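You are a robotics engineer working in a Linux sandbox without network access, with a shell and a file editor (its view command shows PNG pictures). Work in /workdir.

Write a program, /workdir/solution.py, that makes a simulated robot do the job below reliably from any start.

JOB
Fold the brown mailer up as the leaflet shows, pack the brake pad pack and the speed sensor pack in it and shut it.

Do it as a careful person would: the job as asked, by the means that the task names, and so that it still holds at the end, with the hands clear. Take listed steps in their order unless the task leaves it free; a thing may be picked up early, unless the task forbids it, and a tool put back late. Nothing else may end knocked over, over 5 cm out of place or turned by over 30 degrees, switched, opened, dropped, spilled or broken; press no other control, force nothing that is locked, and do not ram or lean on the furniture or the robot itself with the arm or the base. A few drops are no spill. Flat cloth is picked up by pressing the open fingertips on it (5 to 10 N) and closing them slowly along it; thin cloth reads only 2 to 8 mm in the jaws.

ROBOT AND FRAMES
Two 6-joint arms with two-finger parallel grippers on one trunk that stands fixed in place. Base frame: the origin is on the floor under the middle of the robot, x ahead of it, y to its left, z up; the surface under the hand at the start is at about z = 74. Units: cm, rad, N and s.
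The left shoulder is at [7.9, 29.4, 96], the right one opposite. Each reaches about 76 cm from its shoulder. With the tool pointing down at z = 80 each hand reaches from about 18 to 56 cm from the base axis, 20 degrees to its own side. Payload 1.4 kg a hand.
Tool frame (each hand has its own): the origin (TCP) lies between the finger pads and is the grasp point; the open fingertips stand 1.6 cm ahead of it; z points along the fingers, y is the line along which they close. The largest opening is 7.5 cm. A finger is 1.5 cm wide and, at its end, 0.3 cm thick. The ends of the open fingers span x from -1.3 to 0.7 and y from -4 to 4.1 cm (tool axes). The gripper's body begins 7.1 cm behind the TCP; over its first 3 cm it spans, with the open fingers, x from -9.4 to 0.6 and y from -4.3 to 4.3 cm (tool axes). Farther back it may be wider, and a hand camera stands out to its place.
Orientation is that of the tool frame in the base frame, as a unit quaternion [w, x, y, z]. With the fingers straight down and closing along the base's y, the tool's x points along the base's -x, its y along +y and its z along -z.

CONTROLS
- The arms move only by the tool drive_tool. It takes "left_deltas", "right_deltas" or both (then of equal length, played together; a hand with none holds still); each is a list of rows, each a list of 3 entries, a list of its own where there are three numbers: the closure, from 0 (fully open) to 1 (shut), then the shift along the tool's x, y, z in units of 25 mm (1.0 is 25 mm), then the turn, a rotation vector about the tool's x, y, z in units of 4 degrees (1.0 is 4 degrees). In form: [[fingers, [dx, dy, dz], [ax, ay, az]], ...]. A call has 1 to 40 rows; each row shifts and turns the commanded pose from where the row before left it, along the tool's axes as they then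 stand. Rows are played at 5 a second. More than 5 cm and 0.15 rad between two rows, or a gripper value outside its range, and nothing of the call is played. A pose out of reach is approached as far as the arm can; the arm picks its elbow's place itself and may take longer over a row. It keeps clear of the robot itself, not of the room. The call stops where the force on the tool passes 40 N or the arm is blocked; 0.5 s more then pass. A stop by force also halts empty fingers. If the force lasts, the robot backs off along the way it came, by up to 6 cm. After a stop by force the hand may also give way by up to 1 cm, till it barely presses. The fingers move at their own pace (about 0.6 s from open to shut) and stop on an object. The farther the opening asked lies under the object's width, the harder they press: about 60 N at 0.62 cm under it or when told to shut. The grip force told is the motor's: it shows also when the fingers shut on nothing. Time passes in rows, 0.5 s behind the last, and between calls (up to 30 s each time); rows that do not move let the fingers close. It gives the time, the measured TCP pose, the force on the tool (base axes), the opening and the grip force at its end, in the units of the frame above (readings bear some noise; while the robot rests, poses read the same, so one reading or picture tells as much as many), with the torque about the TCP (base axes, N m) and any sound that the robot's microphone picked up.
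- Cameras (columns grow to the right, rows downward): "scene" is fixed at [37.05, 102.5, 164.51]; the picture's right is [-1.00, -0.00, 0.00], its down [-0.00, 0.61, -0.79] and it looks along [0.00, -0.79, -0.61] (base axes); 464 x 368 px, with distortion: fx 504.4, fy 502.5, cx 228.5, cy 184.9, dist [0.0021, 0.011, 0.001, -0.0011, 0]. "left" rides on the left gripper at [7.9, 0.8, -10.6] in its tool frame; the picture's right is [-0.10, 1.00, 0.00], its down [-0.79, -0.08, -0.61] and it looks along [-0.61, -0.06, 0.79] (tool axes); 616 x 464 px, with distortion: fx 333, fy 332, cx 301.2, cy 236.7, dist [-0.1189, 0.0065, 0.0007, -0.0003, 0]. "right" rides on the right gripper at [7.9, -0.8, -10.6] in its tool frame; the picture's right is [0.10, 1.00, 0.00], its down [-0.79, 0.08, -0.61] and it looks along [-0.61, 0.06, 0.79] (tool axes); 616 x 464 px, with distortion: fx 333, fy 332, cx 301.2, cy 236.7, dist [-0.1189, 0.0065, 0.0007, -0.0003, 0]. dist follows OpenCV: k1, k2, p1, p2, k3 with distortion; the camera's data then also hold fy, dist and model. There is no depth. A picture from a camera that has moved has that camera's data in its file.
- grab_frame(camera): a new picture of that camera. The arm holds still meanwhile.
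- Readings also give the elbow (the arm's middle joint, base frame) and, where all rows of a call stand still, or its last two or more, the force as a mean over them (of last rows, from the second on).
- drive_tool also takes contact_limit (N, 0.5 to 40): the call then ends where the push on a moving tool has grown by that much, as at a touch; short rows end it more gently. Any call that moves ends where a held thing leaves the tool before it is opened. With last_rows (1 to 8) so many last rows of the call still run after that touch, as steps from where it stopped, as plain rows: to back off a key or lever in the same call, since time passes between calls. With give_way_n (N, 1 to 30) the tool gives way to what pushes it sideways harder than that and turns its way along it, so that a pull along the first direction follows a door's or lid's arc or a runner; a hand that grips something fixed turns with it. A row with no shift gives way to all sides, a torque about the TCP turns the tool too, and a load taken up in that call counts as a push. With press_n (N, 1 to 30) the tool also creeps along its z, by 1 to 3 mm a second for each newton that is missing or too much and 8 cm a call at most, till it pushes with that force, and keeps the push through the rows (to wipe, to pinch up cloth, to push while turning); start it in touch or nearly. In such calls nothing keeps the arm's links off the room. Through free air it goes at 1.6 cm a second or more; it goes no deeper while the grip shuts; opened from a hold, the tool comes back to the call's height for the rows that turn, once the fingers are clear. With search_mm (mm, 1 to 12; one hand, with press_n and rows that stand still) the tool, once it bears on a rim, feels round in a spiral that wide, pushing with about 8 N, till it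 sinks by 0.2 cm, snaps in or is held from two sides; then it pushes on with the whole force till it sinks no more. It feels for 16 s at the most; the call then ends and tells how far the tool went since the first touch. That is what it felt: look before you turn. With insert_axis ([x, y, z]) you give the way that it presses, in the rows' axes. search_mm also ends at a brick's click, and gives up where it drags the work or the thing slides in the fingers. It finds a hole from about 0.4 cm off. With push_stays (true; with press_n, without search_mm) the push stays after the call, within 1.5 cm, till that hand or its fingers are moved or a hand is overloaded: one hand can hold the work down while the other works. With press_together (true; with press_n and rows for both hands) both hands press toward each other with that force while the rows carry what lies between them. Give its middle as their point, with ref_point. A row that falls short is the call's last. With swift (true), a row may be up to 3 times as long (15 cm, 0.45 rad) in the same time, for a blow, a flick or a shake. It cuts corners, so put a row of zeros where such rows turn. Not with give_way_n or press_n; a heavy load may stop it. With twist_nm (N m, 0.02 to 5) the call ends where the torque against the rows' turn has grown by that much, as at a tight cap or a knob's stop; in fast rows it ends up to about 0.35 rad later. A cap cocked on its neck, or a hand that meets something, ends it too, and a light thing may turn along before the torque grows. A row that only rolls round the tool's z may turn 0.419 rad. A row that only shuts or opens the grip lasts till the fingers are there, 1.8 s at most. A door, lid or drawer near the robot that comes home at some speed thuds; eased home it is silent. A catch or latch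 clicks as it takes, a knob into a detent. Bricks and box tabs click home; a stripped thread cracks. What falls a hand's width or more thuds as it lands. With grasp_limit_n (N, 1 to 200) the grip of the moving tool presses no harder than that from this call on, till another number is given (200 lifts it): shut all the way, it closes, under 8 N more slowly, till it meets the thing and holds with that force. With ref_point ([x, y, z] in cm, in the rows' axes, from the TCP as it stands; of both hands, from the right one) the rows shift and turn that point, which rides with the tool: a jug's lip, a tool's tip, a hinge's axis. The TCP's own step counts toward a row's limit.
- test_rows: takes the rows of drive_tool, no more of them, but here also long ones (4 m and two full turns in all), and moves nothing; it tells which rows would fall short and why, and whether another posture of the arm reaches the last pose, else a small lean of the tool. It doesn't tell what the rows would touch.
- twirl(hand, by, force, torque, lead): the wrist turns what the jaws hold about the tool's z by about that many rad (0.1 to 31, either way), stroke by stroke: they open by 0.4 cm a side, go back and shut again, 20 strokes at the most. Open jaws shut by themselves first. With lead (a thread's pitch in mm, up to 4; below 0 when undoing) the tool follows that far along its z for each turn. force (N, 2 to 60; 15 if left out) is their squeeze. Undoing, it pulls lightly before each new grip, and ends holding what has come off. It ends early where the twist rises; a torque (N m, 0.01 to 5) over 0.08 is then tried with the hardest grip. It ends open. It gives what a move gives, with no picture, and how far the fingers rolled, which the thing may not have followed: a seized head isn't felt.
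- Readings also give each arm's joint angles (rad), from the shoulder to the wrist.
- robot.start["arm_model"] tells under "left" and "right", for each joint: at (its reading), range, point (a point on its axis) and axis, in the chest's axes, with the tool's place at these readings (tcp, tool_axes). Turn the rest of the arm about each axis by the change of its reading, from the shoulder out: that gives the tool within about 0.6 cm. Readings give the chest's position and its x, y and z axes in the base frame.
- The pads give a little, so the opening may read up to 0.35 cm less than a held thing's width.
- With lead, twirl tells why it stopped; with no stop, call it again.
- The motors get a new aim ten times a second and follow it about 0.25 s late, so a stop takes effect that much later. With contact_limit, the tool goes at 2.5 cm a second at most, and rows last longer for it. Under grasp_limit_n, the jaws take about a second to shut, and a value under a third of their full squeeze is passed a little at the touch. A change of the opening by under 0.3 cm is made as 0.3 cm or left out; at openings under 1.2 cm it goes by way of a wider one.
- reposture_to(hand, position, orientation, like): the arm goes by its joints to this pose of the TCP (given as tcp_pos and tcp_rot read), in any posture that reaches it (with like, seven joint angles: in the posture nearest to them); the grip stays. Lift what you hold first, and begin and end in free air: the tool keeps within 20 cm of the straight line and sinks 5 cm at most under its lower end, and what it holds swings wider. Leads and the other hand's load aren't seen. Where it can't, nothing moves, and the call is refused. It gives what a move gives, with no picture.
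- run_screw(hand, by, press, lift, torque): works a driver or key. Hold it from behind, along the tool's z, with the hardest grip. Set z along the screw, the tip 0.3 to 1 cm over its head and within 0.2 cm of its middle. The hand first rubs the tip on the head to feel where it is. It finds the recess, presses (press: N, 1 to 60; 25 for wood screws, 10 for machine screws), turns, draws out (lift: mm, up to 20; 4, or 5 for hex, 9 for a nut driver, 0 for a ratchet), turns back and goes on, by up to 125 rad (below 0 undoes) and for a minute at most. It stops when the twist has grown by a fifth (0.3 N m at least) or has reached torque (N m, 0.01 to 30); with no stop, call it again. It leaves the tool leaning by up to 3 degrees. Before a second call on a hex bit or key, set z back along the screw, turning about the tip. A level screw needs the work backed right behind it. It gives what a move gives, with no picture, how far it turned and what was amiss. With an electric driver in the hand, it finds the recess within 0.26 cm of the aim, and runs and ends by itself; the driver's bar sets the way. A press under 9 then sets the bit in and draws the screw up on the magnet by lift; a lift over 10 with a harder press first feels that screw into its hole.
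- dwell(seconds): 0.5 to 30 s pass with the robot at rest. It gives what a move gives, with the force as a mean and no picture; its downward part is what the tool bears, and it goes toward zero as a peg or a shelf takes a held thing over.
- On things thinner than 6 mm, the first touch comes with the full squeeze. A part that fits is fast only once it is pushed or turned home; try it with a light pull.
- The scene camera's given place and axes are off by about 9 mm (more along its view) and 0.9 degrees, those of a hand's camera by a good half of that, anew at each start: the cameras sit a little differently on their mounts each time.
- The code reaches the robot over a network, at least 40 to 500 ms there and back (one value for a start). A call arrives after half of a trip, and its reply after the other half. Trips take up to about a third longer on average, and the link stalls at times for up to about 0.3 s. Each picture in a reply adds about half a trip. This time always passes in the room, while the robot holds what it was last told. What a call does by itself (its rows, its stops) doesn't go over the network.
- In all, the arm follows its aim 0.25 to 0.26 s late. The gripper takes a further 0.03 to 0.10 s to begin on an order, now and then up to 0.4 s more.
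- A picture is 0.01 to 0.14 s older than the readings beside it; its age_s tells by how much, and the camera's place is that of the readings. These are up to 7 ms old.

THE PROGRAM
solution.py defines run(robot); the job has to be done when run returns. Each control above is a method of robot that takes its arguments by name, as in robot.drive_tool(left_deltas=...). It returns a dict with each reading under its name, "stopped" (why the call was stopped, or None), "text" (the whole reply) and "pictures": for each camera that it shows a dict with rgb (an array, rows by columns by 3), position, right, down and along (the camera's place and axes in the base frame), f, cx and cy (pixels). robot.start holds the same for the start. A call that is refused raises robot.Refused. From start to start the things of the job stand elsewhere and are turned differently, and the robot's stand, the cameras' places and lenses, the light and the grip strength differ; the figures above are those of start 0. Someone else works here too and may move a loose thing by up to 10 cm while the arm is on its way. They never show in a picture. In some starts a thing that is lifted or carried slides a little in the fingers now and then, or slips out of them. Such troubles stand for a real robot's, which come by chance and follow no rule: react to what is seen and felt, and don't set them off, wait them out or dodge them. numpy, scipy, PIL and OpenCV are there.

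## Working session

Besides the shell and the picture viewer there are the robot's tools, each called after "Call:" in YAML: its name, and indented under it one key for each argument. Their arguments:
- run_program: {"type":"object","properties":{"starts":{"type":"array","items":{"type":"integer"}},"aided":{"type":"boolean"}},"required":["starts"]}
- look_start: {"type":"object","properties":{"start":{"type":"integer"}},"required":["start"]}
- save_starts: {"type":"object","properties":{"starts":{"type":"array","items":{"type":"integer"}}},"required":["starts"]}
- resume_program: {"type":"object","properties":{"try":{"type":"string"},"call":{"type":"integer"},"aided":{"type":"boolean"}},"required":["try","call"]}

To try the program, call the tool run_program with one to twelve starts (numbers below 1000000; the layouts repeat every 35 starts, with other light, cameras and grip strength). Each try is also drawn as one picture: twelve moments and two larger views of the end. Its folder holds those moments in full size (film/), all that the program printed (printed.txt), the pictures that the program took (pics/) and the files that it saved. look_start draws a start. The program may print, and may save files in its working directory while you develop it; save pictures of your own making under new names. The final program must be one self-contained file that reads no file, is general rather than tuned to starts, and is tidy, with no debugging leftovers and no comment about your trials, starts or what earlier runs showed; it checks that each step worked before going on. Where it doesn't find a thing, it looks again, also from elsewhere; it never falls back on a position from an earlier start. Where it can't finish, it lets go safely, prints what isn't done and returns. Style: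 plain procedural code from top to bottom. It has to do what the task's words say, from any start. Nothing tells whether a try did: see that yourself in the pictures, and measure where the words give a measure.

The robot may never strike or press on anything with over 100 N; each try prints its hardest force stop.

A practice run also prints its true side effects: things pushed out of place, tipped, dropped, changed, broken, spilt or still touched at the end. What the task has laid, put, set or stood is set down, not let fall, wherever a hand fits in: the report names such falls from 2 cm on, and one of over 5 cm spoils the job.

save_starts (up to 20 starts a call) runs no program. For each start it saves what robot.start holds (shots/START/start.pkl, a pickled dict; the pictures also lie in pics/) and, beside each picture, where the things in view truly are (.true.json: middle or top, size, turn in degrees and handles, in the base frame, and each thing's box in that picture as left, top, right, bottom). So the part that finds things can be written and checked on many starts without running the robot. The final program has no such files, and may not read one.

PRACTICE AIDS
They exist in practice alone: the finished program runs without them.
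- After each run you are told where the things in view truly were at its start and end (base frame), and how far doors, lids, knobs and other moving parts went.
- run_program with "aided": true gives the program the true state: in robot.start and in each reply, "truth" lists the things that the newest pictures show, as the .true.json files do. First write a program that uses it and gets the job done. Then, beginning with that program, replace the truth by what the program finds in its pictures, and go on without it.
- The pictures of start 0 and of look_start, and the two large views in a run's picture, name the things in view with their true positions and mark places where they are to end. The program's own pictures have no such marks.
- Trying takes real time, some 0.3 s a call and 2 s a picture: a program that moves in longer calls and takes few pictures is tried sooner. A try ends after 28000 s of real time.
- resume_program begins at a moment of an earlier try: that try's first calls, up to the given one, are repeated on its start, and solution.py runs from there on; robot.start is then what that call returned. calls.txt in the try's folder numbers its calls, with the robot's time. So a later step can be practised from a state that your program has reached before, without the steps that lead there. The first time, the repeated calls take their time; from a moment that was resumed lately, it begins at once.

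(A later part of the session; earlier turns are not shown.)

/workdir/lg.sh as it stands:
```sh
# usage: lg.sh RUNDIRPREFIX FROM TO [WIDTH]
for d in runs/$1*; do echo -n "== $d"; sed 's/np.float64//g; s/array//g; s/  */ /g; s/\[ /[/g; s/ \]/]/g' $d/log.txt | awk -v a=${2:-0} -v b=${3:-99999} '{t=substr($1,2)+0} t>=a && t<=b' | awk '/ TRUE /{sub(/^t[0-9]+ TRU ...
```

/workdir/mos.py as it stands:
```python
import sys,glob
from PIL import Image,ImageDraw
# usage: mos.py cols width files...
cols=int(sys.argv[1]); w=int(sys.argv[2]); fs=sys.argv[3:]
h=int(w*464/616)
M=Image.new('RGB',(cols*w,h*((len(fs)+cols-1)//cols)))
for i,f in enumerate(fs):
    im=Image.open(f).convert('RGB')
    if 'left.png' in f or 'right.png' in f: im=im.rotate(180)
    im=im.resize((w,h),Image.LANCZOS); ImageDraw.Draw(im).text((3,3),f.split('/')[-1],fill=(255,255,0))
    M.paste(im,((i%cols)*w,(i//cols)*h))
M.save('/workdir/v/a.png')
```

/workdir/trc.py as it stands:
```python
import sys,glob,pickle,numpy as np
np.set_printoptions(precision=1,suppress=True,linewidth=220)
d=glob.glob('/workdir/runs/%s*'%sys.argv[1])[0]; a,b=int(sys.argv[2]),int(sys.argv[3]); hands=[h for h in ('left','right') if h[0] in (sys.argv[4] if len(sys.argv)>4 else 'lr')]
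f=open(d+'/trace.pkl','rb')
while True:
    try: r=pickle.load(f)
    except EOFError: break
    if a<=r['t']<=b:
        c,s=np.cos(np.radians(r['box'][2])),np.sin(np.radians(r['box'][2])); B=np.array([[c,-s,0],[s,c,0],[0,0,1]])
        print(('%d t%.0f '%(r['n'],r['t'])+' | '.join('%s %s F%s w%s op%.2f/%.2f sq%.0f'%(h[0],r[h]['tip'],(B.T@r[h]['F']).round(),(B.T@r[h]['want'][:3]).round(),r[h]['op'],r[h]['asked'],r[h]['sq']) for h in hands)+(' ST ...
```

```bash
cd /workdir; python3 sm.py 136_start25 136_start22 136_start21; cut -c1-200 runs/136_start27/log.txt; cat src/l_lid.py
```

```text
== 136_start25 setbrakpadpackasid{}47; setspeesenspackasid{}67; turnblan{}85; turnblan{}103; #lay_out t288
   raisfronandbackwall{front=66/64 back=62/62 base=0/0}174; brinboxhome{}193; brinboxhome{}209; stanfronwallup{fe+=-7/-1 fe-=-6/-1}248; #fold_front_and_back t521
   foldbackear{fe-=-6/-0 fe+=-5/-0 be+=87/86}261; foldfronear{fe-=-6/-0 fe+=95/93}267; foldbackear{fe-=-4/-0 be-=90/88}286; foldfronear{fe-=92/90}292; #fold_ears t661
   raissidewall{outer-=44/43}306; raissidewall{outer+=37/37}331; H:click, click locksidewall{top+=74/81 fe+=93/90 inner+=102/98}385; H:click, click locksidewall{top-=74/82 inner-=102/97}437; #fold_sides t954
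   packbrakpadpack{}470; !pack the speed sensor pack: the right hand was held up packspeesenspack{}497; packspeesenspack{}508; packspeesenspack{}519; packspeesenspack{}530; packspeesenspack{}540; packspeesenspack{}551; #pack_both t1220
   creatuck{tuck=33/34}577; foldtuck{tuck=66/67}586; foldwing{wing-=89/92}632; foldwing{wing-=89/92 wing+=92/92}679; #fold_lid t1466
   shutlid{wing-=88/92 lid=84/84}727; shutlid{wing-=88/92 lid=84/84}740; shutlid{wing-=88/92 lid=83/84}755; shutlid{wing-=88/92 lid=83/84}768; shutlid{wing-=87/92 lid=83/84}781; !GAVE UP could not shut the lid
== 136_start22 setbrakpadpackasid{}32; setbrakpadpackasid{}40; setbrakpadpackasid{}49; setbrakpadpackasid{}68; turnblan{}86; turnblan{}104; turnblan{}122; #lay_out t349
   STOP(t360 row 10 (left hand): the arm was blocked (hand on something o) STOP(t363 row 9 (left hand): the arm was blocked (hand on something ou) STOP(t366 row 9 (left hand): the arm was blocked (hand on something ou) LOST@174 ERR[1.0, 3.1, 4.6]@174 LOST@177 ERR[1.0, 3.0, 4.7]@177 LOST@180 ERR[1.0, 3.0, 4.7]@180 LOST@183 ERR[1.0, 3.0, 4.7]@183 !raise the front and back walls: the front wall's edge does not come up raisfronandbackwall{front=0/0 back=1/0 base=0/0}193; raisfronandbackwall{front=66/64 back=63/64 base=0/0}240; brinboxhome{}259; brinboxhome{}279; stanfronwallup{fe+=-7/-1 fe-=-7/-1 front=82/83}310; #fold_front_and_back t626
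   foldbackear{fe-=-6/-1 front=89/93 fe+=-6/-1 be+=94/88}326; foldfronear{fe-=-6/-1 front=89/93 fe+=129/129 be+=93/88}332; !fold the back ear: the hands find no room for this foldbackear{fe+=126/95 fe-=-4/-1}337; brinboxhome{fe+=124/95}351; foldbackear{fe+=120/95 be-=85/85}368; foldfronear{fe+=115/95 fe-=90/96}374; #fold_ears t789
   raissidewall{fe+=112/95 fe-=90/96 outer-=48/44 top-=1/7}385; raissidewall{outer-=48/44 top-=1/7 outer+=42/42}412; H:click, click locksidewall{top+=68/81 fe+=95/90 inner+=108/98 top-=1/7}471; brinboxhome{top-=1/7}489; H:click, click locksidewall{}548; #fold_sides t1094
   packbrakpadpack{}579; !pack the speed sensor pack: the pack has moved packspeesenspack{}587; packspeesenspack{}610; packspeesenspack{}632; packspeesenspack{}657; #pack_both t1253
   creatuck{tuck=34/34}684; foldtuck{tuck=62/65}695; foldwing{tuck=62/65 wing-=90/90}745; !fold a wing: the hands find no room for this foldwing{wing+=0/0}747; p0.23 brinboxhome{tuck=61/65}767; p0.23 brinboxhome{tuck=61/65}785; p0.23 brinboxhome{tuck=61/65}802; foldwing{wing+=91/90 tuck=61/65}850; #fold_lid t1606
   shutlid{lid=91/89 tuck=88/91}896; #shut_lid t1678
  
== 136_start21 setbrakpadpackasid{}44; setspeesenspackasid{}65; turnblan{}83; turnblan{}101; #lay_out t268
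   raisfronandbackwall{front=64/64 back=60/60 base=0/0}170; brinboxhome{}189; brinboxhome{}204; stanfronwallup{fe-=-7/-1 fe+=-6/-1}235; #fold_front_and_back t485
   foldbackear{fe-=-7/-1 fe+=-5/-1 be+=86/85}250; foldfronear{fe-=-7/-1 fe+=95/95}256; foldbackear{fe-=-4/-1 be-=90/88}275; foldfronear{fe-=92/92}281; #fold_ears t623
   raissidewall{outer-=44/42}298; raissidewall{top-=1/6 outer+=43/41}324; STOP(t811 row 11 (right hand): the force on the tool passed its limit ) H:click, click !lock a side wall: the right hand was held up locksidewall{top-=2/6 top+=62/82 fe+=95/90 inner+=113/98}388; H:click, click locksidewall{wing-=6/0 top-=67/83 inner-=107/96}450; #fold_sides t942
   packbrakpadpack{}475; !pack the speed sensor pack: the pack has moved packspeesenspack{}483; packspeesenspack{}511; #pack_both t1056
   creatuck{tuck=30/32}539; foldtuck{tuck=64/64}549; foldwing{wing-=89/92}600; foldwing{wing-=87/92 wing+=89/93 tuck=61/64}644; #fold_lid t1303
   shutlid{wing+=88/93 wing-=87/92}692; shutlid{wing+=88/93 wing-=87/92}706; #shut_lid t1428
  
t21  obs18 llrrrrrr 0.94  [ 47.  -27.2 139.6] err[ 1.3 -0.3 -0.1]  
t21  pack brake (array([54.7, -5.4, 73.8]), 13, np.float64(1.7), np.float64(0.44)) ([52.7, -5.6, 74.8], -168.0)
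t21  pack speed LOST ([14.5, -46.7, 74.8], -48.0)
t34  pack speed LOST ([14.5, -46.7, 74.8], -48.0)
t74  obs57 llrrrrrrllllllllrrrrrrrr 0.95  [ 47.2 -27.5 139.5] err[ 1.5 -0.6 -0.2]  
t74  pack brake (array([55. , -5.5, 73.9]), 12, np.float64(1.7), np.float64(0.4)) ([52.7, -5.6, 74.8], -168.0)
t74  pack speed LOST ([14.5, -46.7, 74.8], -48.0)
t80 miss l 1.48 [ 13. -14. -31.   9. -11.  14.] [ -7.  21. 108.  73. -59.  63.]
t87  pack speed LOST ([14.5, -46.7, 74.8], -48.0)
t87 GAVE UP could not find the mailer and both packs
t87 ! GAVE UP could not find the mailer and both packs
t106   TRUE end [ 45.6 -26.8 139.7] 


# ---------------------------------------------------------------- the lid

PALM = 8.7
PINCHED = 132


def while_steadied(side, way, options):
    """One hand takes the front wall on one side, slides the box home and holds it down, while the other goes a way."""
    home, holder, reach = S["home"], "right" if side > 0 else "left", [dict(s, sway=0.0) for s in gripping_front(1)]
    held = over_front(S["folds"]["front"], 1, force=-12 * UP, box=home, sway=0.0)
    choices = shifted(grips([0, 1], range(-60, 61, 10), 25 * side), [(side * x, 0, 0, 0) for x in (2, 4, 6)])
    plan = choose([dict(s, box=home) for s in way], options, [held] * len(way) + reach, choices, hands=[OTHER[holder]])
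    follow(plan["other"], reach)
    S["box"] = home.copy()
    go(plan["other"], [dict(held, force=held["force"] / 6, exact=0.3), held])
    follow(plan, way)
    let_go(holder, 3.5)


def at_wing(side, angle, opening, lid=0.0, push=0.0, out=0.0, **more):
    """The stop of a hand that has one fingertip on a wing's outer face and the other behind the lid."""
    name = "wing" + MARK[side]
    x, _, z = on_panel(name, [11.6 * side, 0, 0], dict(FLAT, **{name: angle}))
    folds = {name: np.clip(angle, S["folds"][name] * (angle < 90), 172), "lid": S["folds"]["lid"] + lid}
    force = push * np.array([-side * np.sin(np.radians(angle)), -np.cos(np.radians(angle)), 0])
    return riding("lid", [x + side * out, 17.0, z - opening / 2], folds, opening=opening, force=force, grip=(name, "lid"), sway=0.03, **more)


def fold_wing(side):
    """A wing is swept round and pinched nearly flat on the lid, so that it springs back square."""
    name = "wing" + MARK[side]
    now = S["folds"][name]
    behind = [dict(at_wing(side, now - 30, 3.0, out=out, exact=0.3 * (out == 0)), grip=()) for out in (6, 0)]
    stiff = max(1 - now / 80, 0) * (1, 0.75, 1.2)[S["attempt"] % 3]
    sweep = [at_wing(side, angle, opening, stiff * lid, stiff * push, step=0.6, exact=0.25, mend=2.5) for angle, opening, lid, push in (
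        (20, 3, 11, 1), (38, 3.6, 15, 1.3), (56, 4.4, 14, 1.5), (80, 5.2, 7, 2), (105, 5.2, 0, 3), (130, 4.2, 0, 3)) if angle > now + 5]
    pinch = [at_wing(side, 148, 2.2, step=0.6), at_wing(side, 161, 1.35 if now < 70 else 1.2, step=0.6, pause=3)]
    leave = [at_wing(side, a, w, step=1) for a, w in ((140, 3.6), (110, 5.2), (85, 5.2))] + [at_wing(side, 85, 5.2, out=5)]
    leave = [dict(s, folds={name: max(s["folds"][name], 96)}) for s in leave]
    options = shifted(grips([-side, 0], [side * p for p in range(5, 71, 5)], 35 * side), [(0, 0, 0, 0), (0, -1.2, 0, 0.3)])
    while_steadied(-side, behind + sweep + pinch + leave, options)
    S["folds"][name] = 95


def crease_tuck():
    """The tuck is gripped and bent forward as far as the wrist goes."""
    def at(tuck, out=0.0, **more):
        return riding("tuck", [0, 23.9 + out, MID], {"tuck": tuck}, force=[0, (tuck - now) / 50, 0], grip=("tuck", "lid"), sway=0.03, **more)

    now = S["folds"]["tuck"]
    way = [at(now, 6, opening=4), at(now, opening=4, exact=0.2), at(now, rows=4, pause=0.2)] + [at(a) for a in np.linspace(now, 78, 5)[1:]]
    way += [dict(s, force=np.zeros(6)) for s in (at(42), at(42, opening=4, pause=0.2), at(42, 6, opening=4))]
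    while_steadied(1 if S["home"][1] > 0 else -1, way, shifted(grips([0, -1], range(-60, 61, 10)), [(x, 0, 0, abs(x) / 30) for x in (-4, 0, 4)]))
    S["folds"]["tuck"] = 38


def palm_tuck():
    """The open hand comes down over the lid, and its palm presses the tuck's edge down."""
    def at(tuck, lean, force=0.0, up=0.0, **more):
        folds, R = {"tuck": tuck, "lid": 0.0}, turn("x", lean)
        edge = on_panel("tuck", [0, 27.5, 0], dict(S["folds"], **folds))
        return stop(edge + R @ [0, 1.7, up - PALM], R, JAW, -force * R[:, 2], 0.8, folds=folds, clasp=("tuck", "lid"), sway=0.03, **more)

    now = S["folds"]["tuck"]
    way = [at(now, 32, up=PALM + 1), at(now, 20, up=4.5), at(now, 12, up=1, exact=0.3)]
    way += [at(*a) for a in ((60, 14, 2), (80, 24, 3.8), (100, 29, 4.2)) if a[0] > now]
    way += [at(119, 29, 8, pause=1), at(95, 27, 2), at(68, 20, up=0.5), at(68, 32, up=PALM + 1)]
    follow(choose(way, shifted(straddles([0, 1, 0], [0]), [(x, 0, 0, abs(x) / 30) for x in range(-8, 9, 2)])), way)
    S["folds"]["tuck"] = 63


def over_lid(name, spot, lid, tuck, lean, gape, force=0.0, **more):
    """The stop of a hand that straddles the crease between lid and tuck, with one fingertip on one of them, so far from that crease."""
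    R, way = turn("x", lean), 1 if name == "tuck" else -1
    tip = on_panel(name, [0, 22.43 + way * spot, 0], dict(S["folds"], lid=lid, tuck=tuck)) + way * gape / 2 * R[:, 1]
    return stop(tip, R, gape, -force * R[:, 2], folds={"lid": lid, "tuck": tuck}, grip=("lid", "tuck"), sway=0.0, **dict(dict(step=0.8), **more))


def swing_lid():
    """The lid and the tuck are pinched to a V and swung down until the tuck is in the box; one finger then presses the lid home."""
    now, tuck = S["folds"]["lid"], S["folds"]["tuck"]
    lid, first = max(now, 14), over_lid("tuck", 3.0, now, tuck, max(now - 3, 11), 4.6)
    way = [dict(first, tip=first["tip"] + up * first["R"][:, 2], exact=exact) for up, exact in ((4, 0), (0.6, 0.2))]
    way += [over_lid("tuck", 3.0, (now + lid) / 2, (tuck + 117) / 2, lid - 3, 4.6, 1.6), over_lid("tuck", 3.0, lid, 117, lid - 3, 4.2, 3.2, exact=0.2, mend=2),
            over_lid("tuck", 2.9, lid, PINCHED, lid - 3, 2.7, 3, step=0.4, exact=0.2, mend=2)]
    way += [over_lid("tuck", 2.9, a, PINCHED, a - 8 - a / 12, 2.7, 1, exact=0.3, mend=2) for a in (30, 44, 56, 66, 74) if a > lid + 6]
    way += [over_lid("lid", 2.0, *at, step=0.3, exact=0.25) for at in ((77, 118, 46, 2.8, 1), (78, 102, 31, 3.0, 2), (80, 100, 18, 4.5, 3))]
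    way += [over_lid("lid", 2.2, *at, step=0.3) for at in ((84, 100, 11, 6.5, 5), (90, 95, 6, 6.5, 8))]
    way += [over_lid("lid", 2.2, 91, 95, 6, 6.5, 14, pause=7.0), over_lid("lid", 2.2, 88, 95, 6, 6.5, step=0.3)]
    way.append(dict(way[-1], tip=way[-1]["tip"] + 7 * UP, step=1.5))
    follow(choose(way, shifted(straddles([0, 1, 0], range(-30, 31, 10)), [(x, 0, 0, abs(x) / 20) for x in (-2, 0, 2)])), way)
    S["folds"].update(lid=90, tuck=90)


def lid_gape(view):
    """The angle of the dark wedge that shows between a side wall and a lid that is not quite down."""
    def light(x, y, z):
        points = np.stack(np.broadcast_arrays(np.sign(to_mailer(view["p"])[0]) * x, y, z), -1)
        return sample(view["light"], project(view, origin + points @ B.T))

    (origin, B), y, z = box_frame(S["box"]), np.linspace(-4.2, 4.2, 9)[:, None], np.arange(5.5, 9, 0.05)
    dark = light(8.3, y, z) < (np.median(light(3, y, 6 + 0 * z)) + np.median(light(9.6, y, z - 4.5))) / 2
    return -np.degrees(np.polyfit(y[:, 0], 0.05 * dark.sum(1), 1)[0])


def lid_is_shut():
    return S["folds"]["lid"] > 76 and np.mean([lid_gape(look(hand)) for hand in HANDS]) < 0.3


def press_lid():
    """A closed hand presses the lid home."""
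    def at(lid, force=0.0, up=0.0, **more):
        folds = {"lid": lid, "tuck": 100}
        return stop(on_panel("lid", [0, 20.6, -0.3], dict(S["folds"], **folds)) + up * UP, force=-force * UP, folds=folds,
                    touch=("lid", "tuck"), sway=0.0, **more)

    now = min(S["folds"]["lid"], 80)
    way = [at(now, up=4), at(now, up=0.7, exact=0.3), at(82, 3, step=0.5), at(89, 6, step=0.3), at(91, 14, pause=20), at(88, step=0.3),
           at(now, up=4, step=0.6)]
    follow(choose(way, pokes([0, 1], (-60, -30, 0, 30, 60), (0, 15, 30), 10)), way)
    S["folds"].update(lid=90, tuck=90)
```

```bash
cd /workdir && sh lg.sh 136_start25 1000 1222 220 | sed 's/np.float64//g; s/array//g'; python3 trc.py 136_start25 1040 1075 r | cut -c1-200
```

```text
== runs/136_start25
t1010 pack brake (([41.4, 4.3, 73.8]), -1, (1.7), (0.53)) ([42.0, 3.0, 75.1], 175.0)
t1010 obs470 lr 0.94 [40.7 0. -93.6] err[-0.7 0.2 0.8]  M470
t1010 plan right 0.89 [0. -1. 0.] tilt30 az90 
t1017 pack speed (([40.4, -42. , 74.]), 161, (1.7), (0.08)) ([40.4, -41.9, 74.8], -19.0)
t1036 obs484 rl 0.90 [40.7 -0.1 -93.5] err[-0.8 0. 0.9] 
t1036 slid [-0.7 3.3 -4.4] {'at': ([45.2, -2.5, 78.]), 'yaw': (85.22887972997144), 'size': ([8.5, 4.5, 1.7]), 'miss': (0.4311877179264607)}
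t1043 ! pack the speed sensor pack: the right hand was held up
t1058 obs497 lr 0.94 [41. 0.2 -92.7] err[-0.8 0.1 0.8]  M497
t1058 pack speed (([39.5, -3. , 73.7]), -9, (1.7), (0.56)) ([40.4, -2.3, 75.1], -4.0)
t1058 plan left 0.93 [0. 0. 0.] tilt20 az60 
t1087 pack speed (([42. , -3.5, 73.7]), -9, (1.7), (0.62)) ([42.8, -2.7, 75.1], -3.0)
t1087 obs508 lr 0.93 [43.2 -0.2 -91.8] err[-0.9 0.1 0.7]  M508
t1087 plan right 1.00 [0. 0. 0.] tilt20 az120 
t1120 pack speed (([44.4, -3.4, 73.7]), -7, (1.7), (0.64)) ([45.1, -2.6, 75.1], -1.0)
t1120 obs519 lr 0.93 [45.3 -0. -89.8] err[-0.9 0.1 0.5]  M519
t1120 plan right 1.00 [0. 0. 0.] tilt20 az120 
t1153 pack speed (([46.4, -3.4, 73.7]), -5, (1.7), (0.66)) ([47.2, -2.5, 75.1], 1.0)
t1153 obs530 lr 0.91 [47.3 0. -88.] err[-0.9 0.1 0.6]  M530
t1153 plan right 1.00 [0. 0. 0.] tilt20 az120 
t1185 pack speed (([48.5, -3.5, 73.6]), -3, (1.7), (0.71)) ([49.0, -2.5, 75.1], 3.0)
t1185 obs540 lr 0.91 [49.1 0. -86.7] err[-0.9 0. 0.7]  M540
t1185 plan right 0.89 [0. 0. 0.] tilt20 az90 
t1220 pack speed (([50.4, -3.4, 73.6]), -3, (1.7), (0.77)) ([50.6, -2.3, 75.1], 3.0)
t1220 obs551 lr 0.87 [50.7 0.2 -86.3] err[-0.9 -0. 0.6]  M551
t1220 DONE pack_both front=89 back=90 fe+=90 be+=90 outer+=90 top+=82 inner+=98 fe-=90 be-=90 outer-=90 top-=82 inner-=98 M551
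t1220 plan right 0.82 [4. 0. 0.] tilt90 az-130 | [-4. 0. 0.] tilt90 az60
487 t1041 r [3.1 -3.8 10.4] F[6 -7 -1] w[0 0 0] op4.37/3.95 sq33
488 t1042 r [2.8 -3.6 10.3] F[9 -7 -1] w[0 0 0] op4.37/3.95 sq34
489 t1043 r [2.6 -2.5 3.9] F[-0 -1 9] w[0 0 0] op4.37/3.95 sq34
490 t1045 r [2.3 -2.3 3.9] F[1 -0 8] w[0 0 0] op4.37/3.95 sq34
491 t1046 r [2.1 -1.7 3.6] F[-0 -2 12] w[0 0 0] op4.37/3.95 sq34
492 t1047 r [1.9 -1.7 3.7] F[-2 2 2] w[0 0 0] op4.37/3.95 sq34
493 t1049 r [1.9 -1.7 3.7] F[-1 1 1] w[0 0 0] op5.38/5.35 sq0
494 t1050 r [1.8 -5.6 9.4] F[-6 6 -2] w[0 0 0] op5.38/5.35 sq0
495 t1058 r [25.7 -1.4 24.9] F[-5 -6 -1] w[0 0 0] op7.47/7.50 sq0
500 t1069 r [26.1 -1.8 25] F[-4 -4 -1] w[0 0 0] op7.47/7.50 sq0
501 t1072 r [26.1 -1.8 25] F[-4 -5 -1] w[0 0 0] op7.47/7.50 sq0
502 t1073 r [26.1 -1.8 25.1] F[-6 -7 -2] w[0 0 0] op7.47/7.50 sq0
```

```bash
cd /workdir && ls runs/136_start27/pics | grep png | tr '\n' ' '; grep -n "grab" runs/136_start27/calls.txt | sed -n '8,14p'; python3 mos.py 3 520 $(ls runs/136_start27/pics/*.png | sed -n '12,15p')
```

```text
000_left.png 000_right.png 000_scene.png 005_left.png 007_left.png 009_right.png 012_right.png 014_right.png 016_right.png 019_right.png 021_right.png 025_scene.png 027_right.png 033_left.png 035_left.png 038_left.png 040_left.png 042_left.png 045_left.png 047_left.png 049_left.png 052_right.png 054_right.png 056_right.png 059_right.png 061_right.png 063_right.png 066_right.png 068_right.png 072_scene.png 074_right.png 084_left.png 085_right.png 18:18 20.6 s grab_frame
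21:21 30.9 s grab_frame
23:23 33.9 s grab_frame
27:27 45.3 s grab_frame
29:29 47.1 s grab_frame
31:31 49.5 s grab_frame
33:33 51.2 s grab_frame
```

View /workdir/v/a.png

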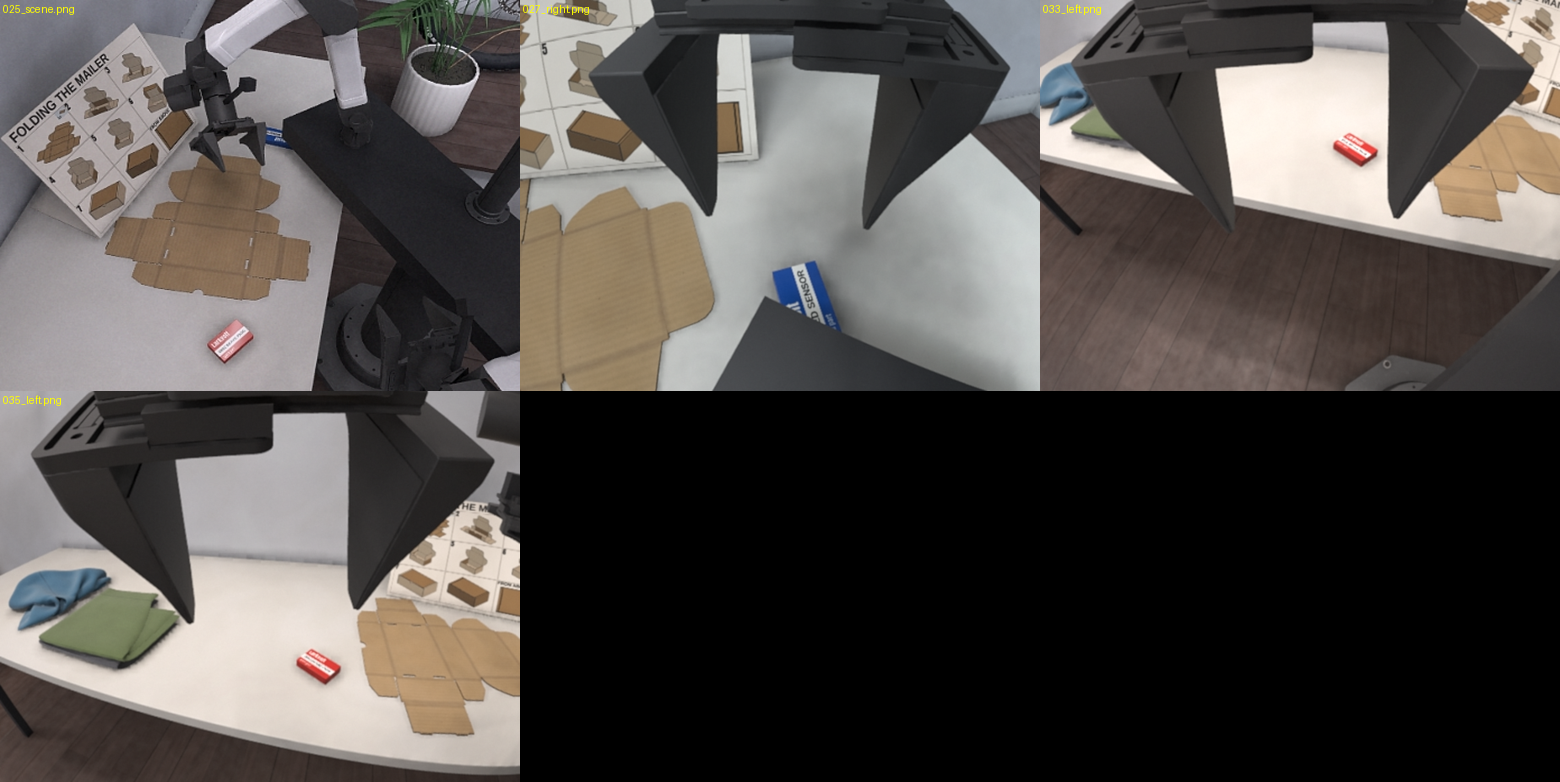

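```bash
cd /workdir && ls runs/136_start25/pics | grep png | awk -F_ '$1>=470 && $1<=520' | tr '\n' ' '; python3 mos.py 3 520 $(ls runs/136_start25/pics/*.png | awk -F/ '{n=$4+0; if (n>=478 && n<=503) print}' | head -6)
```

```text
490_left.png 491_right.png 493_left.png 507_left.png 508_right.png 
```

View /workdir/v/a.png

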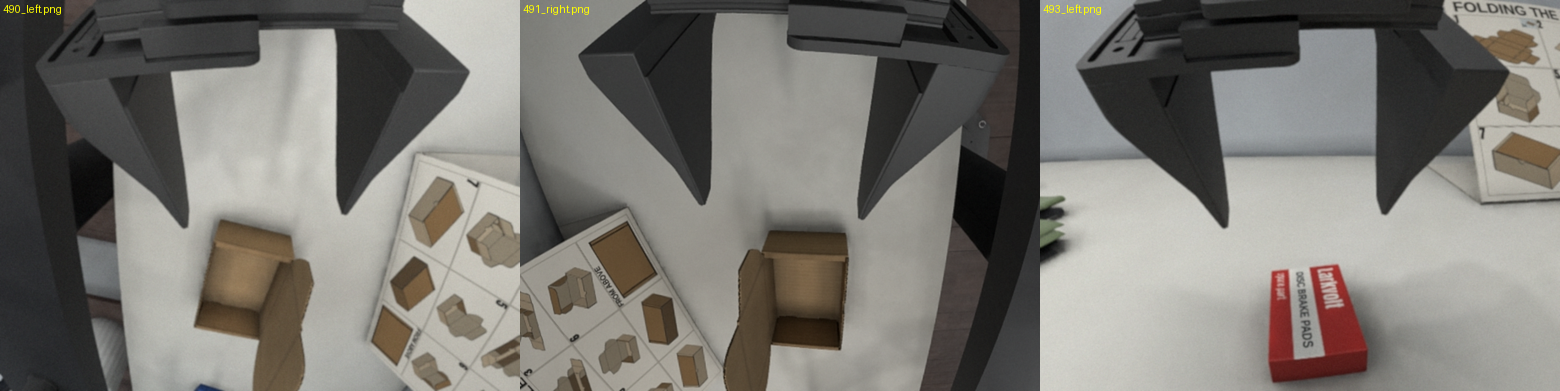

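```bash
cd /workdir && grep -h "slid" runs/1[0-3]*/log.txt | sed 's/np.float64//g; s/array//g' | awk '{$1="";print}' | sed "s/'size.*'miss'//" | cut -c1-110 | tail -50
```

```text
 slid [-0.1 0. -0.2] {'at': ([43.5, 1.3, 82.7]), 'yaw': (-2.404502544000178), : (0.06198895818717606)}
 slid [-0.1 0. -0.2] {'at': ([43.3, -4.3, 82.6]), 'yaw': (177.57469259521375), : (0.08397769241997993)}
 slid [-0. 0. 0.1] {'at': ([42. , -7.6, 83. ]), 'yaw': (-3.845856402706744), : (0.09326350427421826)}
 slid [-0.1 0. -0.1] {'at': ([ 42. , -13.1, 82.6]), 'yaw': (-3.7857433476166227), : (0.08002023477048155)}
 slid [-0. 0. 0.1] {'at': ([41.6, 1.9, 83. ]), 'yaw': (0.08247126475883552), : (0.06395992817234927)}
 slid [-0.2 0. -0.2] {'at': ([42. , -3.6, 82.4]), 'yaw': (-1.0605361635655886), : (0.09477005349789669)}
 slid [-0. 0. 0.] {'at': ([42.5, 1.7, 83.1]), 'yaw': (-1.547309595951541), : (0.06751104007395496)}
 slid [-0.1 0. -0.1] {'at': ([42. , -3.6, 82.4]), 'yaw': (-1.858449943416401), : (0.086034188944855)}
 slid [-0.1 0. 0. ] {'at': ([42.4, -5.1, 81.6]), 'yaw': (-5.177803897151222), : (0.10371891462916476)}
 slid [-0.1 0. -0.1] {'at': ([ 43. , -10.2, 82.5]), 'yaw': (-5.712048795185139), : (0.08418840373483243)}
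 slid [-0.1 0. -0.3] {'at': ([42.4, 2.3, 82.5]), 'yaw': (0.06330635658818745), : (0.14762196065455274)}
 slid [-0.2 0. -0.8] {'at': ([42.9, -3.5, 81.7]), 'yaw': (-1.8511166355617992), : (0.20779722235247206)}
 slid [-0.1 0. 0.1] {'at': ([42.3, -3. , 82.7]), 'yaw': (-4.172944784450253), : (0.05823744567697299)}
 slid [-0.1 0. -0.2] {'at': ([42.3, -8.7, 82.9]), 'yaw': (-3.201115476978162), : (0.0759038607194383)}
 slid [-0.1 0. 0.1] {'at': ([42.4, 1. , 82.9]), 'yaw': (-2.8748508375961035), : (0.12524783389373487)}
 slid [-0. 0. -0.4] {'at': ([41.6, -4.8, 82. ]), 'yaw': (-2.0557764232474165), : (0.08984756548217834)}
 slid [-0. 0. -0.] {'at': ([42.5, 2.1, 82.7]), 'yaw': (0.028972062781378115), : (0.06269601265572364)}
 slid [-0.1 0. -0.2] {'at': ([41.9, -3.7, 82.3]), 'yaw': (-0.09769383222459835), : (0.07475483248912809)}
 slid [-0.1 0. -0.1] {'at': ([41.9, 2.3, 82.4]), 'yaw': (-0.5477211364449549), : (0.05832327884234412)}
 slid [-0.1 0.1 -0.2] {'at': ([42.7, -3.7, 82.5]), 'yaw': (-1.088448254447678), : (0.09091761329301919)}
 slid [-0. 0. 0.] {'at': ([42.3, 2.7, 82.8]), 'yaw': (-2.6273443608792495), : (0.07384925188723396)}
 slid [-0.1 0. -0.1] {'at': ([42.5, -2.9, 82.5]), 'yaw': (-3.2368107497785075), : (0.07692322033048152)}
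 slid [-0.1 0. -0. ] {'at': ([45.6, 3.7, 82.8]), 'yaw': (2.8085123631156206), : (0.09204909996463134)}
 slid [-0.1 0. -0.3] {'at': ([45.9, -2. , 82.5]), 'yaw': (1.4891876292317539), : (0.07091374494376228)}
 slid [-0.1 0. -0. ] {'at': ([41.9, 3.4, 82.9]), 'yaw': (-1.6988782474259458), : (0.07357177542580294)}
 slid [-0.1 0. -0.1] {'at': ([41.8, -1.9, 82.6]), 'yaw': (-3.57232172612784), : (0.08413643861410262)}
 slid [-0. 0. -0.1] {'at': ([42.5, 1.6, 82.7]), 'yaw': (-2.982770779419057), : (0.05673948441085984)}
 slid [-0.1 0. -0.1] {'at': ([42.5, -4.4, 82.4]), 'yaw': (-2.483659188889291), : (0.08359595506655262)}
 slid [-0.1 0. 0. ] {'at': ([43.9, -3.7, 82.7]), 'yaw': (-5.144402687886336), : (0.07367594747408325)}
 slid [-0.1 0. -0.2] {'at': ([43.6, -9.6, 82.5]), 'yaw': (-5.390905157915157), : (0.09051114782888511)}
 slid [-0. 0. -0.] {'at': ([41.9, 2.9, 82.3]), 'yaw': (-3.4399686194179337), : (0.0632152597880271)}
 slid [-0.1 0. -0.3] {'at': ([42. , -3.1, 82.1]), 'yaw': (-3.758630878666257), : (0.1117154802171677)}
 slid [-0. 0. -0.3] {'at': ([42.5, 3.2, 82.5]), 'yaw': (-3.2639235760577114), : (0.14904403794692003)}
 slid [-0.2 0.4 -0.9] {'at': ([42.5, -2.5, 81.6]), 'yaw': (-3.299935946898809), : (0.2512581888556117)}
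 slid [-0. 0. 0.1] {'at': ([41.5, 4.1, 83. ]), 'yaw': (-1.3685058293128307), : (0.051856879515135804)}
 slid [-0.1 0. -0.1] {'at': ([41.3, -1.5, 82.7]), 'yaw': (-0.5888469211720874), : (0.09424594820000828)}
 slid [-0. 0. -0.3] {'at': ([41.9, 2.9, 82.5]), 'yaw': (0.8010520250321824), : (0.129705194367)}
 slid [-0.1 0. -0.1] {'at': ([41.6, -3. , 82.5]), 'yaw': (0.8881095231531283), : (0.07485967145487632)}
 slid [-0.1 0. -0.1] {'at': ([42.5, 4.3, 82.7]), 'yaw': (-1.724365819987183), : (0.07859945378358797)}
 slid [-0.2 0. -0.6] {'at': ([42.5, -1.3, 82.1]), 'yaw': (-2.349079196940922), : (0.13166538230668887)}
 slid [-0. 0. -0.4] {'at': ([42. , 2.1, 82.3]), 'yaw': (-1.5935763620981445), : (0.07640878450585617)}
 slid [-0.1 0. -0.1] {'at': ([42.5, -3.3, 82.7]), 'yaw': (-1.8120583474650704), : (0.08887103058555504)}
 slid [-0. 0. -0.] {'at': ([42.7, 2.2, 82.9]), 'yaw': (0.40106949807619624), : (0.05956653582815034)}
 slid [-0.1 0. -0.2] {'at': ([43.2, -3.4, 82.6]), 'yaw': (0.18005459219068787), : (0.08679321707952035)}
 slid [-0. 0. -0.1] {'at': ([47.4, -7.1, 82.6]), 'yaw': (2.090168651173601), : (0.06999122053570517)}
 slid [-0. 0. -0.1] {'at': ([ 47.9, -13.2, 82.3]), 'yaw': (1.1403770204676331), : (0.10442014787744029)}
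 slid [-0.1 0. 0.1] {'at': ([42.9, -3.8, 82.9]), 'yaw': (-5.69347946132962), : (0.07025242649500532)}
 slid [-0.1 0. -0.1] {'at': ([42.6, -9.9, 82.6]), 'yaw': (-5.262310223914157), : (0.08176685689555782)}
 slid [-0. 0. -0.1] {'at': ([41.2, 2.7, 82.7]), 'yaw': (-3.113939869307881), : (0.05782840567978102)}
 slid [-0.7 3.3 -4.4] {'at': ([45.2, -2.5, 78. ]), 'yaw': (85.22887972997144), : (0.4311877179264607)}
```

```bash
cd /workdir; ls; wc -l src/*.py; cat mk.sh; cat exp_full.py; cat final.py
```

```text
cal0.pkl
cal10.pkl
cal_off.py
err0.pkl
err0.py
err1.py
exp.py
exp_a.py
exp_full.py
exp_lift.py
final.py
fit0.py
kin.py
kp.py
last.sh
lg.sh
lib0.py
mk.sh
mos.py
off.py
old
ov.py
ov2.py
pics
pr.sh
runs
shots
sm.py
solution.py
src
start0
sub.py
t.py
t2.py
tips0.py
tips1.py
top.py
tr.py
trc.py
v
   316 src/a_arm.py
   140 src/d_model.py
   224 src/e_plan.py
   349 src/f_cam.py
   139 src/g_hands.py
   153 src/h_find.py
   160 src/i_packs.py
   118 src/j_place.py
   299 src/k_fold.py
   123 src/l_lid.py
   116 src/m_job.py
   129 src/x_dev.py
  2266 total
cd /workdir; cat src/[a-w]_*.py src/x_dev.py ${1:-exp.py} > solution.py
def run(robot):
    begin(robot); stages(0); wait(10); peek('end',('left','right'))
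import glob,re,subprocess
s=''.join(open(f).read() for f in sorted(glob.glob('/workdir/src/[a-w]_*.py')))
s=s.replace(" or S.get('verbose',0)>1","")
s=re.sub(r'(?m)^ *dev_\w+\(.*\)\n','',s)
s=re.sub(r'\n{4,}','\n\n\n',s)
assert 'dev_' not in s and 'verbose' not in s
compile(s,'solution.py','exec')
open('/workdir/solution.py','w').write(s)
open('/workdir/old/final_last.py','w').write(s)
print(len(s.split('\n')),'lines')
```

```bash
cd /workdir; cat src/i_packs.py
```

```text
# ---------------------------------------------------------------- the packs

def at_pack(x, y, yaw, height, **more):
    """The stop of a hand over a pack that lies, in the mailer's frame, with its length along a heading."""
    return stop([x, y, 0.45 + height], turn("z", yaw - 90), sway=0.03, **more)


def pose_in_mailer(pack):
    return np.r_[to_mailer(pack["at"])[:2], pack["yaw"] - S["box"][2]]


def find_pack(name):
    """Makes sure that a pack's place is known, by looking from here or else from elsewhere."""
    if name in S["packs"] or seek_pack(name, [look(hand) for hand in HANDS]) or note_pack(name, views_round(2)):
        return
    if not any(seek_pack(name, look_round(headings)) for headings in SWEEPS):
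        raise Hitch("the %s is not to be seen" % name)


def taking_way(name, pose, height):
    width, more = S["packs"][name]["size"][1], dict(grip=(name,), touch=("base",))
    gape = min(width + 2.6, JAW)
    return [at_pack(*pose, 7, opening=gape), at_pack(*pose, 2.6, opening=gape, exact=0.25, **more),
            at_pack(*pose, 0.1, opening=gape, step=0.4, pause=0.2, near=1.1, **more), at_pack(*pose, 0.1, opening=width - 0.55, rows=4, pause=0.2, **more),
            at_pack(*pose, height, opening=width - 0.55, **more)]


def putting_way(name, pose, floor, height):
    width, more = S["packs"][name]["size"][1], dict(grip=(name,), touch=("base",))
    way = [at_pack(*pose, z, opening=width - 0.55, exact=0.25, **more) for z in (height, floor + 1.1)]
    way[1]["near"] = 1.2
    way.append(at_pack(*pose, floor, opening=width - 0.55, step=0.4, **more))
    return way + [at_pack(*pose, z, opening=width + 0.9, **more) for z in (floor, floor + 1, max(height, 8))]


def between(a, b):
    """Some stops on the straight way from one stop to another."""
    return [dict(a, tip=a["tip"] + t * (b["tip"] - a["tip"]), R=a["R"] @ spin(t * unspin(a["R"].T @ b["R"]))) for t in (0.25, 0.5, 0.75)]


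def plan_carry(name, goals, height, least=0.15):
    """How a hand takes a pack to the first of some goals (x, y, heading, floor) that it can: (plan, turn, goal), or None."""
    start, options = pose_in_mailer(S["packs"][name]), shifted(straddles([1, 0, 0], np.arange(-45, 46, 2.5)), [(0, -1, 0, 0)])
    takes = [(half, taking_way(name, start + [0, 0, half], height)) for half in (0, 180)]
    takes = [(half, way) for half, way in takes if any(rate(hand, way, options, 1) for hand in HANDS)]
    for goal in goals if takes else []:
        plans = [(best_plan(way + between(way[-1], put[0]) * (height < 5) + put, options), half, goal)
                 for half, way in takes for put in [putting_way(name, goal[:3], goal[3], height)]]
        plans = [plan for plan in plans if plan[0] and plan[0]["score"] > least]
        if plans:
            return max(plans, key=lambda plan: plan[0]["score"] - plan[0]["cost"])


def carry_pack(name, plan, half, goal, height):
    """Takes a pack, as it is seen from above it, and sets it down, as it is seen in the hand."""
    hand, expected = plan["hand"], pose_in_mailer(S["packs"][name]) + [0, 0, half]
    dev_plan(plan)
    travel(hand, in_room(plan, taking_way(name, expected, height))[0])
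    if not note_pack(name, [look(hand)]):
        raise Hitch("the pack is not where it was")
    change = pose_in_mailer(S["packs"][name]) - expected
    change[2] = wrap(2 * change[2]) / 2
    if np.abs(change * [1, 1, 0.2]).max() > 3:
        raise Hitch("the pack has moved")
    take, put = taking_way(name, expected + change, height), putting_way(name, goal[:3], goal[3], height)
    del S["packs"][name]
    go(plan, take[1:-1])
    if abs(S[hand]["opening"] - take[-1]["opening"] - 0.4) > 0.7 or S[hand]["squeeze"] < 8:
        raise Hitch("the fingers did not close on the pack")
    S[hand]["load"] = 3.5
    go(plan, take[-1:])
    if height > 5:
        travel(hand, in_room(plan, put)[0])
        view = look(hand)
        track([view, look(OTHER[hand])])
        tip = pose_of(hand)[0]
        sight = sight_pack(name, developed(view), tip[2] - 0.55, 0.5)
        slid = to_mailer(sight["at"]) - to_mailer(tip) + plan["shift"] + [0, 0, 0.55] if sight["miss"] < 0.5 else np.zeros(3)
        slid[1] -= np.clip(slid[1], -0.2, 0.7)
        dev_note("slid", slid, sight)
        put = [dict(s, tip=s["tip"] - np.clip(slid, [0, -3, -1], [0, 3, 0])) for s in put]
    go(plan, put[:1])
    if S[hand]["squeeze"] < 8:
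        raise Hitch("the pack has slipped out")
    go(plan, put[1:3])
    S[hand]["load"] = 0.0
    go(plan, [dict(put[3], rows=3)] + put[4:])


def slide_pack(name, toward, aside=0.0):
    """A fingertip, pressing on a pack so far from its middle, slides it by a step in the mailer's frame."""
    pack = S["packs"][name]
    end, more = turn("z", pose_in_mailer(pack)[2])[:, 0], dict(grip=(name,), sway=0.03)
    top = to_mailer(pack["at"]) + pack["size"][2] * UP + aside * end * np.sign(end @ toward)
    way = [stop(top + 6 * UP, **more), stop(top + UP, exact=0.3, **more), stop(top, step=0.3, **more), stop(top, force=-5 * UP, **more),
           stop(top + toward, force=3 * unit(toward) - 5 * UP, step=0.8, **more), stop(top + toward, **more), stop(top + toward + 6 * UP, **more)]
    plan = choose(way, pokes([1, 0], range(0, 360, 30), (0, 20, 35, 50), 0))
    del S["packs"][name]
    travel(plan["hand"], in_room(plan, way)[0])
    go(plan, way[1:])


def draw_nearer(name):
    """Slides a pack that no hand can take toward the nearer arm."""
    at = S["packs"][name]["at"]
    toward = np.array([36, 22 * np.sign(at[1]), at[2]]) - at
    slide_pack(name, toward * min(1, 11 / np.linalg.norm(toward)) @ box_frame(S["box"])[1], 1.5)


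def in_the_way(places):
    """Whether packs at some places would be in the way of the mailer or the hands."""
    return np.min([np.linalg.norm(places[..., :2] - middle, axis=-1) for middle in S["needed"]], 0) < 31


def park(name):
    """Sets a pack aside, where it is out of the way and easy to take again."""
    find_pack(name)
    places, goals = GRID[::3, ::3].reshape(-1, 3), []
    reach = places[:, :2] - np.c_[6 + 0 * places[:, 0], 30 * np.sign(places[:, 1])]
    cost = np.linalg.norm(places - S["packs"][name]["at"], axis=1) / 4 + np.abs(np.linalg.norm(reach, axis=1) - 36)
    fine = (S["inside"][cell(places)] > 7) & (S["apart"][cell(places)] > 7) & ~in_the_way(places) & (cost < 45) & (places[:, 0] > 8)
    for other, pack in S["packs"].items():
        fine &= (other == name) | (np.linalg.norm(places - pack["at"], axis=1) > 13)
    for shift in ((2.5, 0, 0), (-2.5, 0, 0), (0, 2.5, 0), (0, -2.5, 0)):
        fine &= ~in_the_way(places + shift)
    for k in [k for k in np.argsort(cost) if fine[k]][:60:2]:
        goals.append(np.r_[to_mailer(places[k])[:2], np.degrees(np.arctan2(reach[k, 1], reach[k, 0])) - S["box"][2], 0.0])
    carry = plan_carry(name, goals, 2.8, 0.55) or plan_carry(name, goals, 2.8)
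    if carry:
        carry_pack(name, *carry, 2.8)
    else:
        draw_nearer(name)
    find_pack(name)


def in_box(name):
    return name in S["packs"] and (np.abs(to_mailer(S["packs"][name]["at"])) < [7, 3.2, 2.6]).all()


def stowed(name):
    """Whether a pack lies in the box and leaves room for the tuck behind the front wall."""
    return in_box(name) and to_mailer(S["packs"][name]["at"])[1] - PACKS[name][0] / 2 > -5.0


def put_in(name, side):
    """Lays a pack in one half of the box."""
    find_pack(name)
    if stowed(name):
        return
    if in_box(name):
        slide_pack(name, np.array([0, 0.8 - to_mailer(S["packs"][name]["at"])[1], 0]))
    else:
        carry = plan_carry(name, [np.array([2.95 * side, 0.5, 90, 0.3])], 9)
        if not carry:
            return park(name) if near_to(S["home"], 1.5) else carry_box(S["home"])
        carry_pack(name, *carry, 9)
    withdraw()
    find_pack(name)
```

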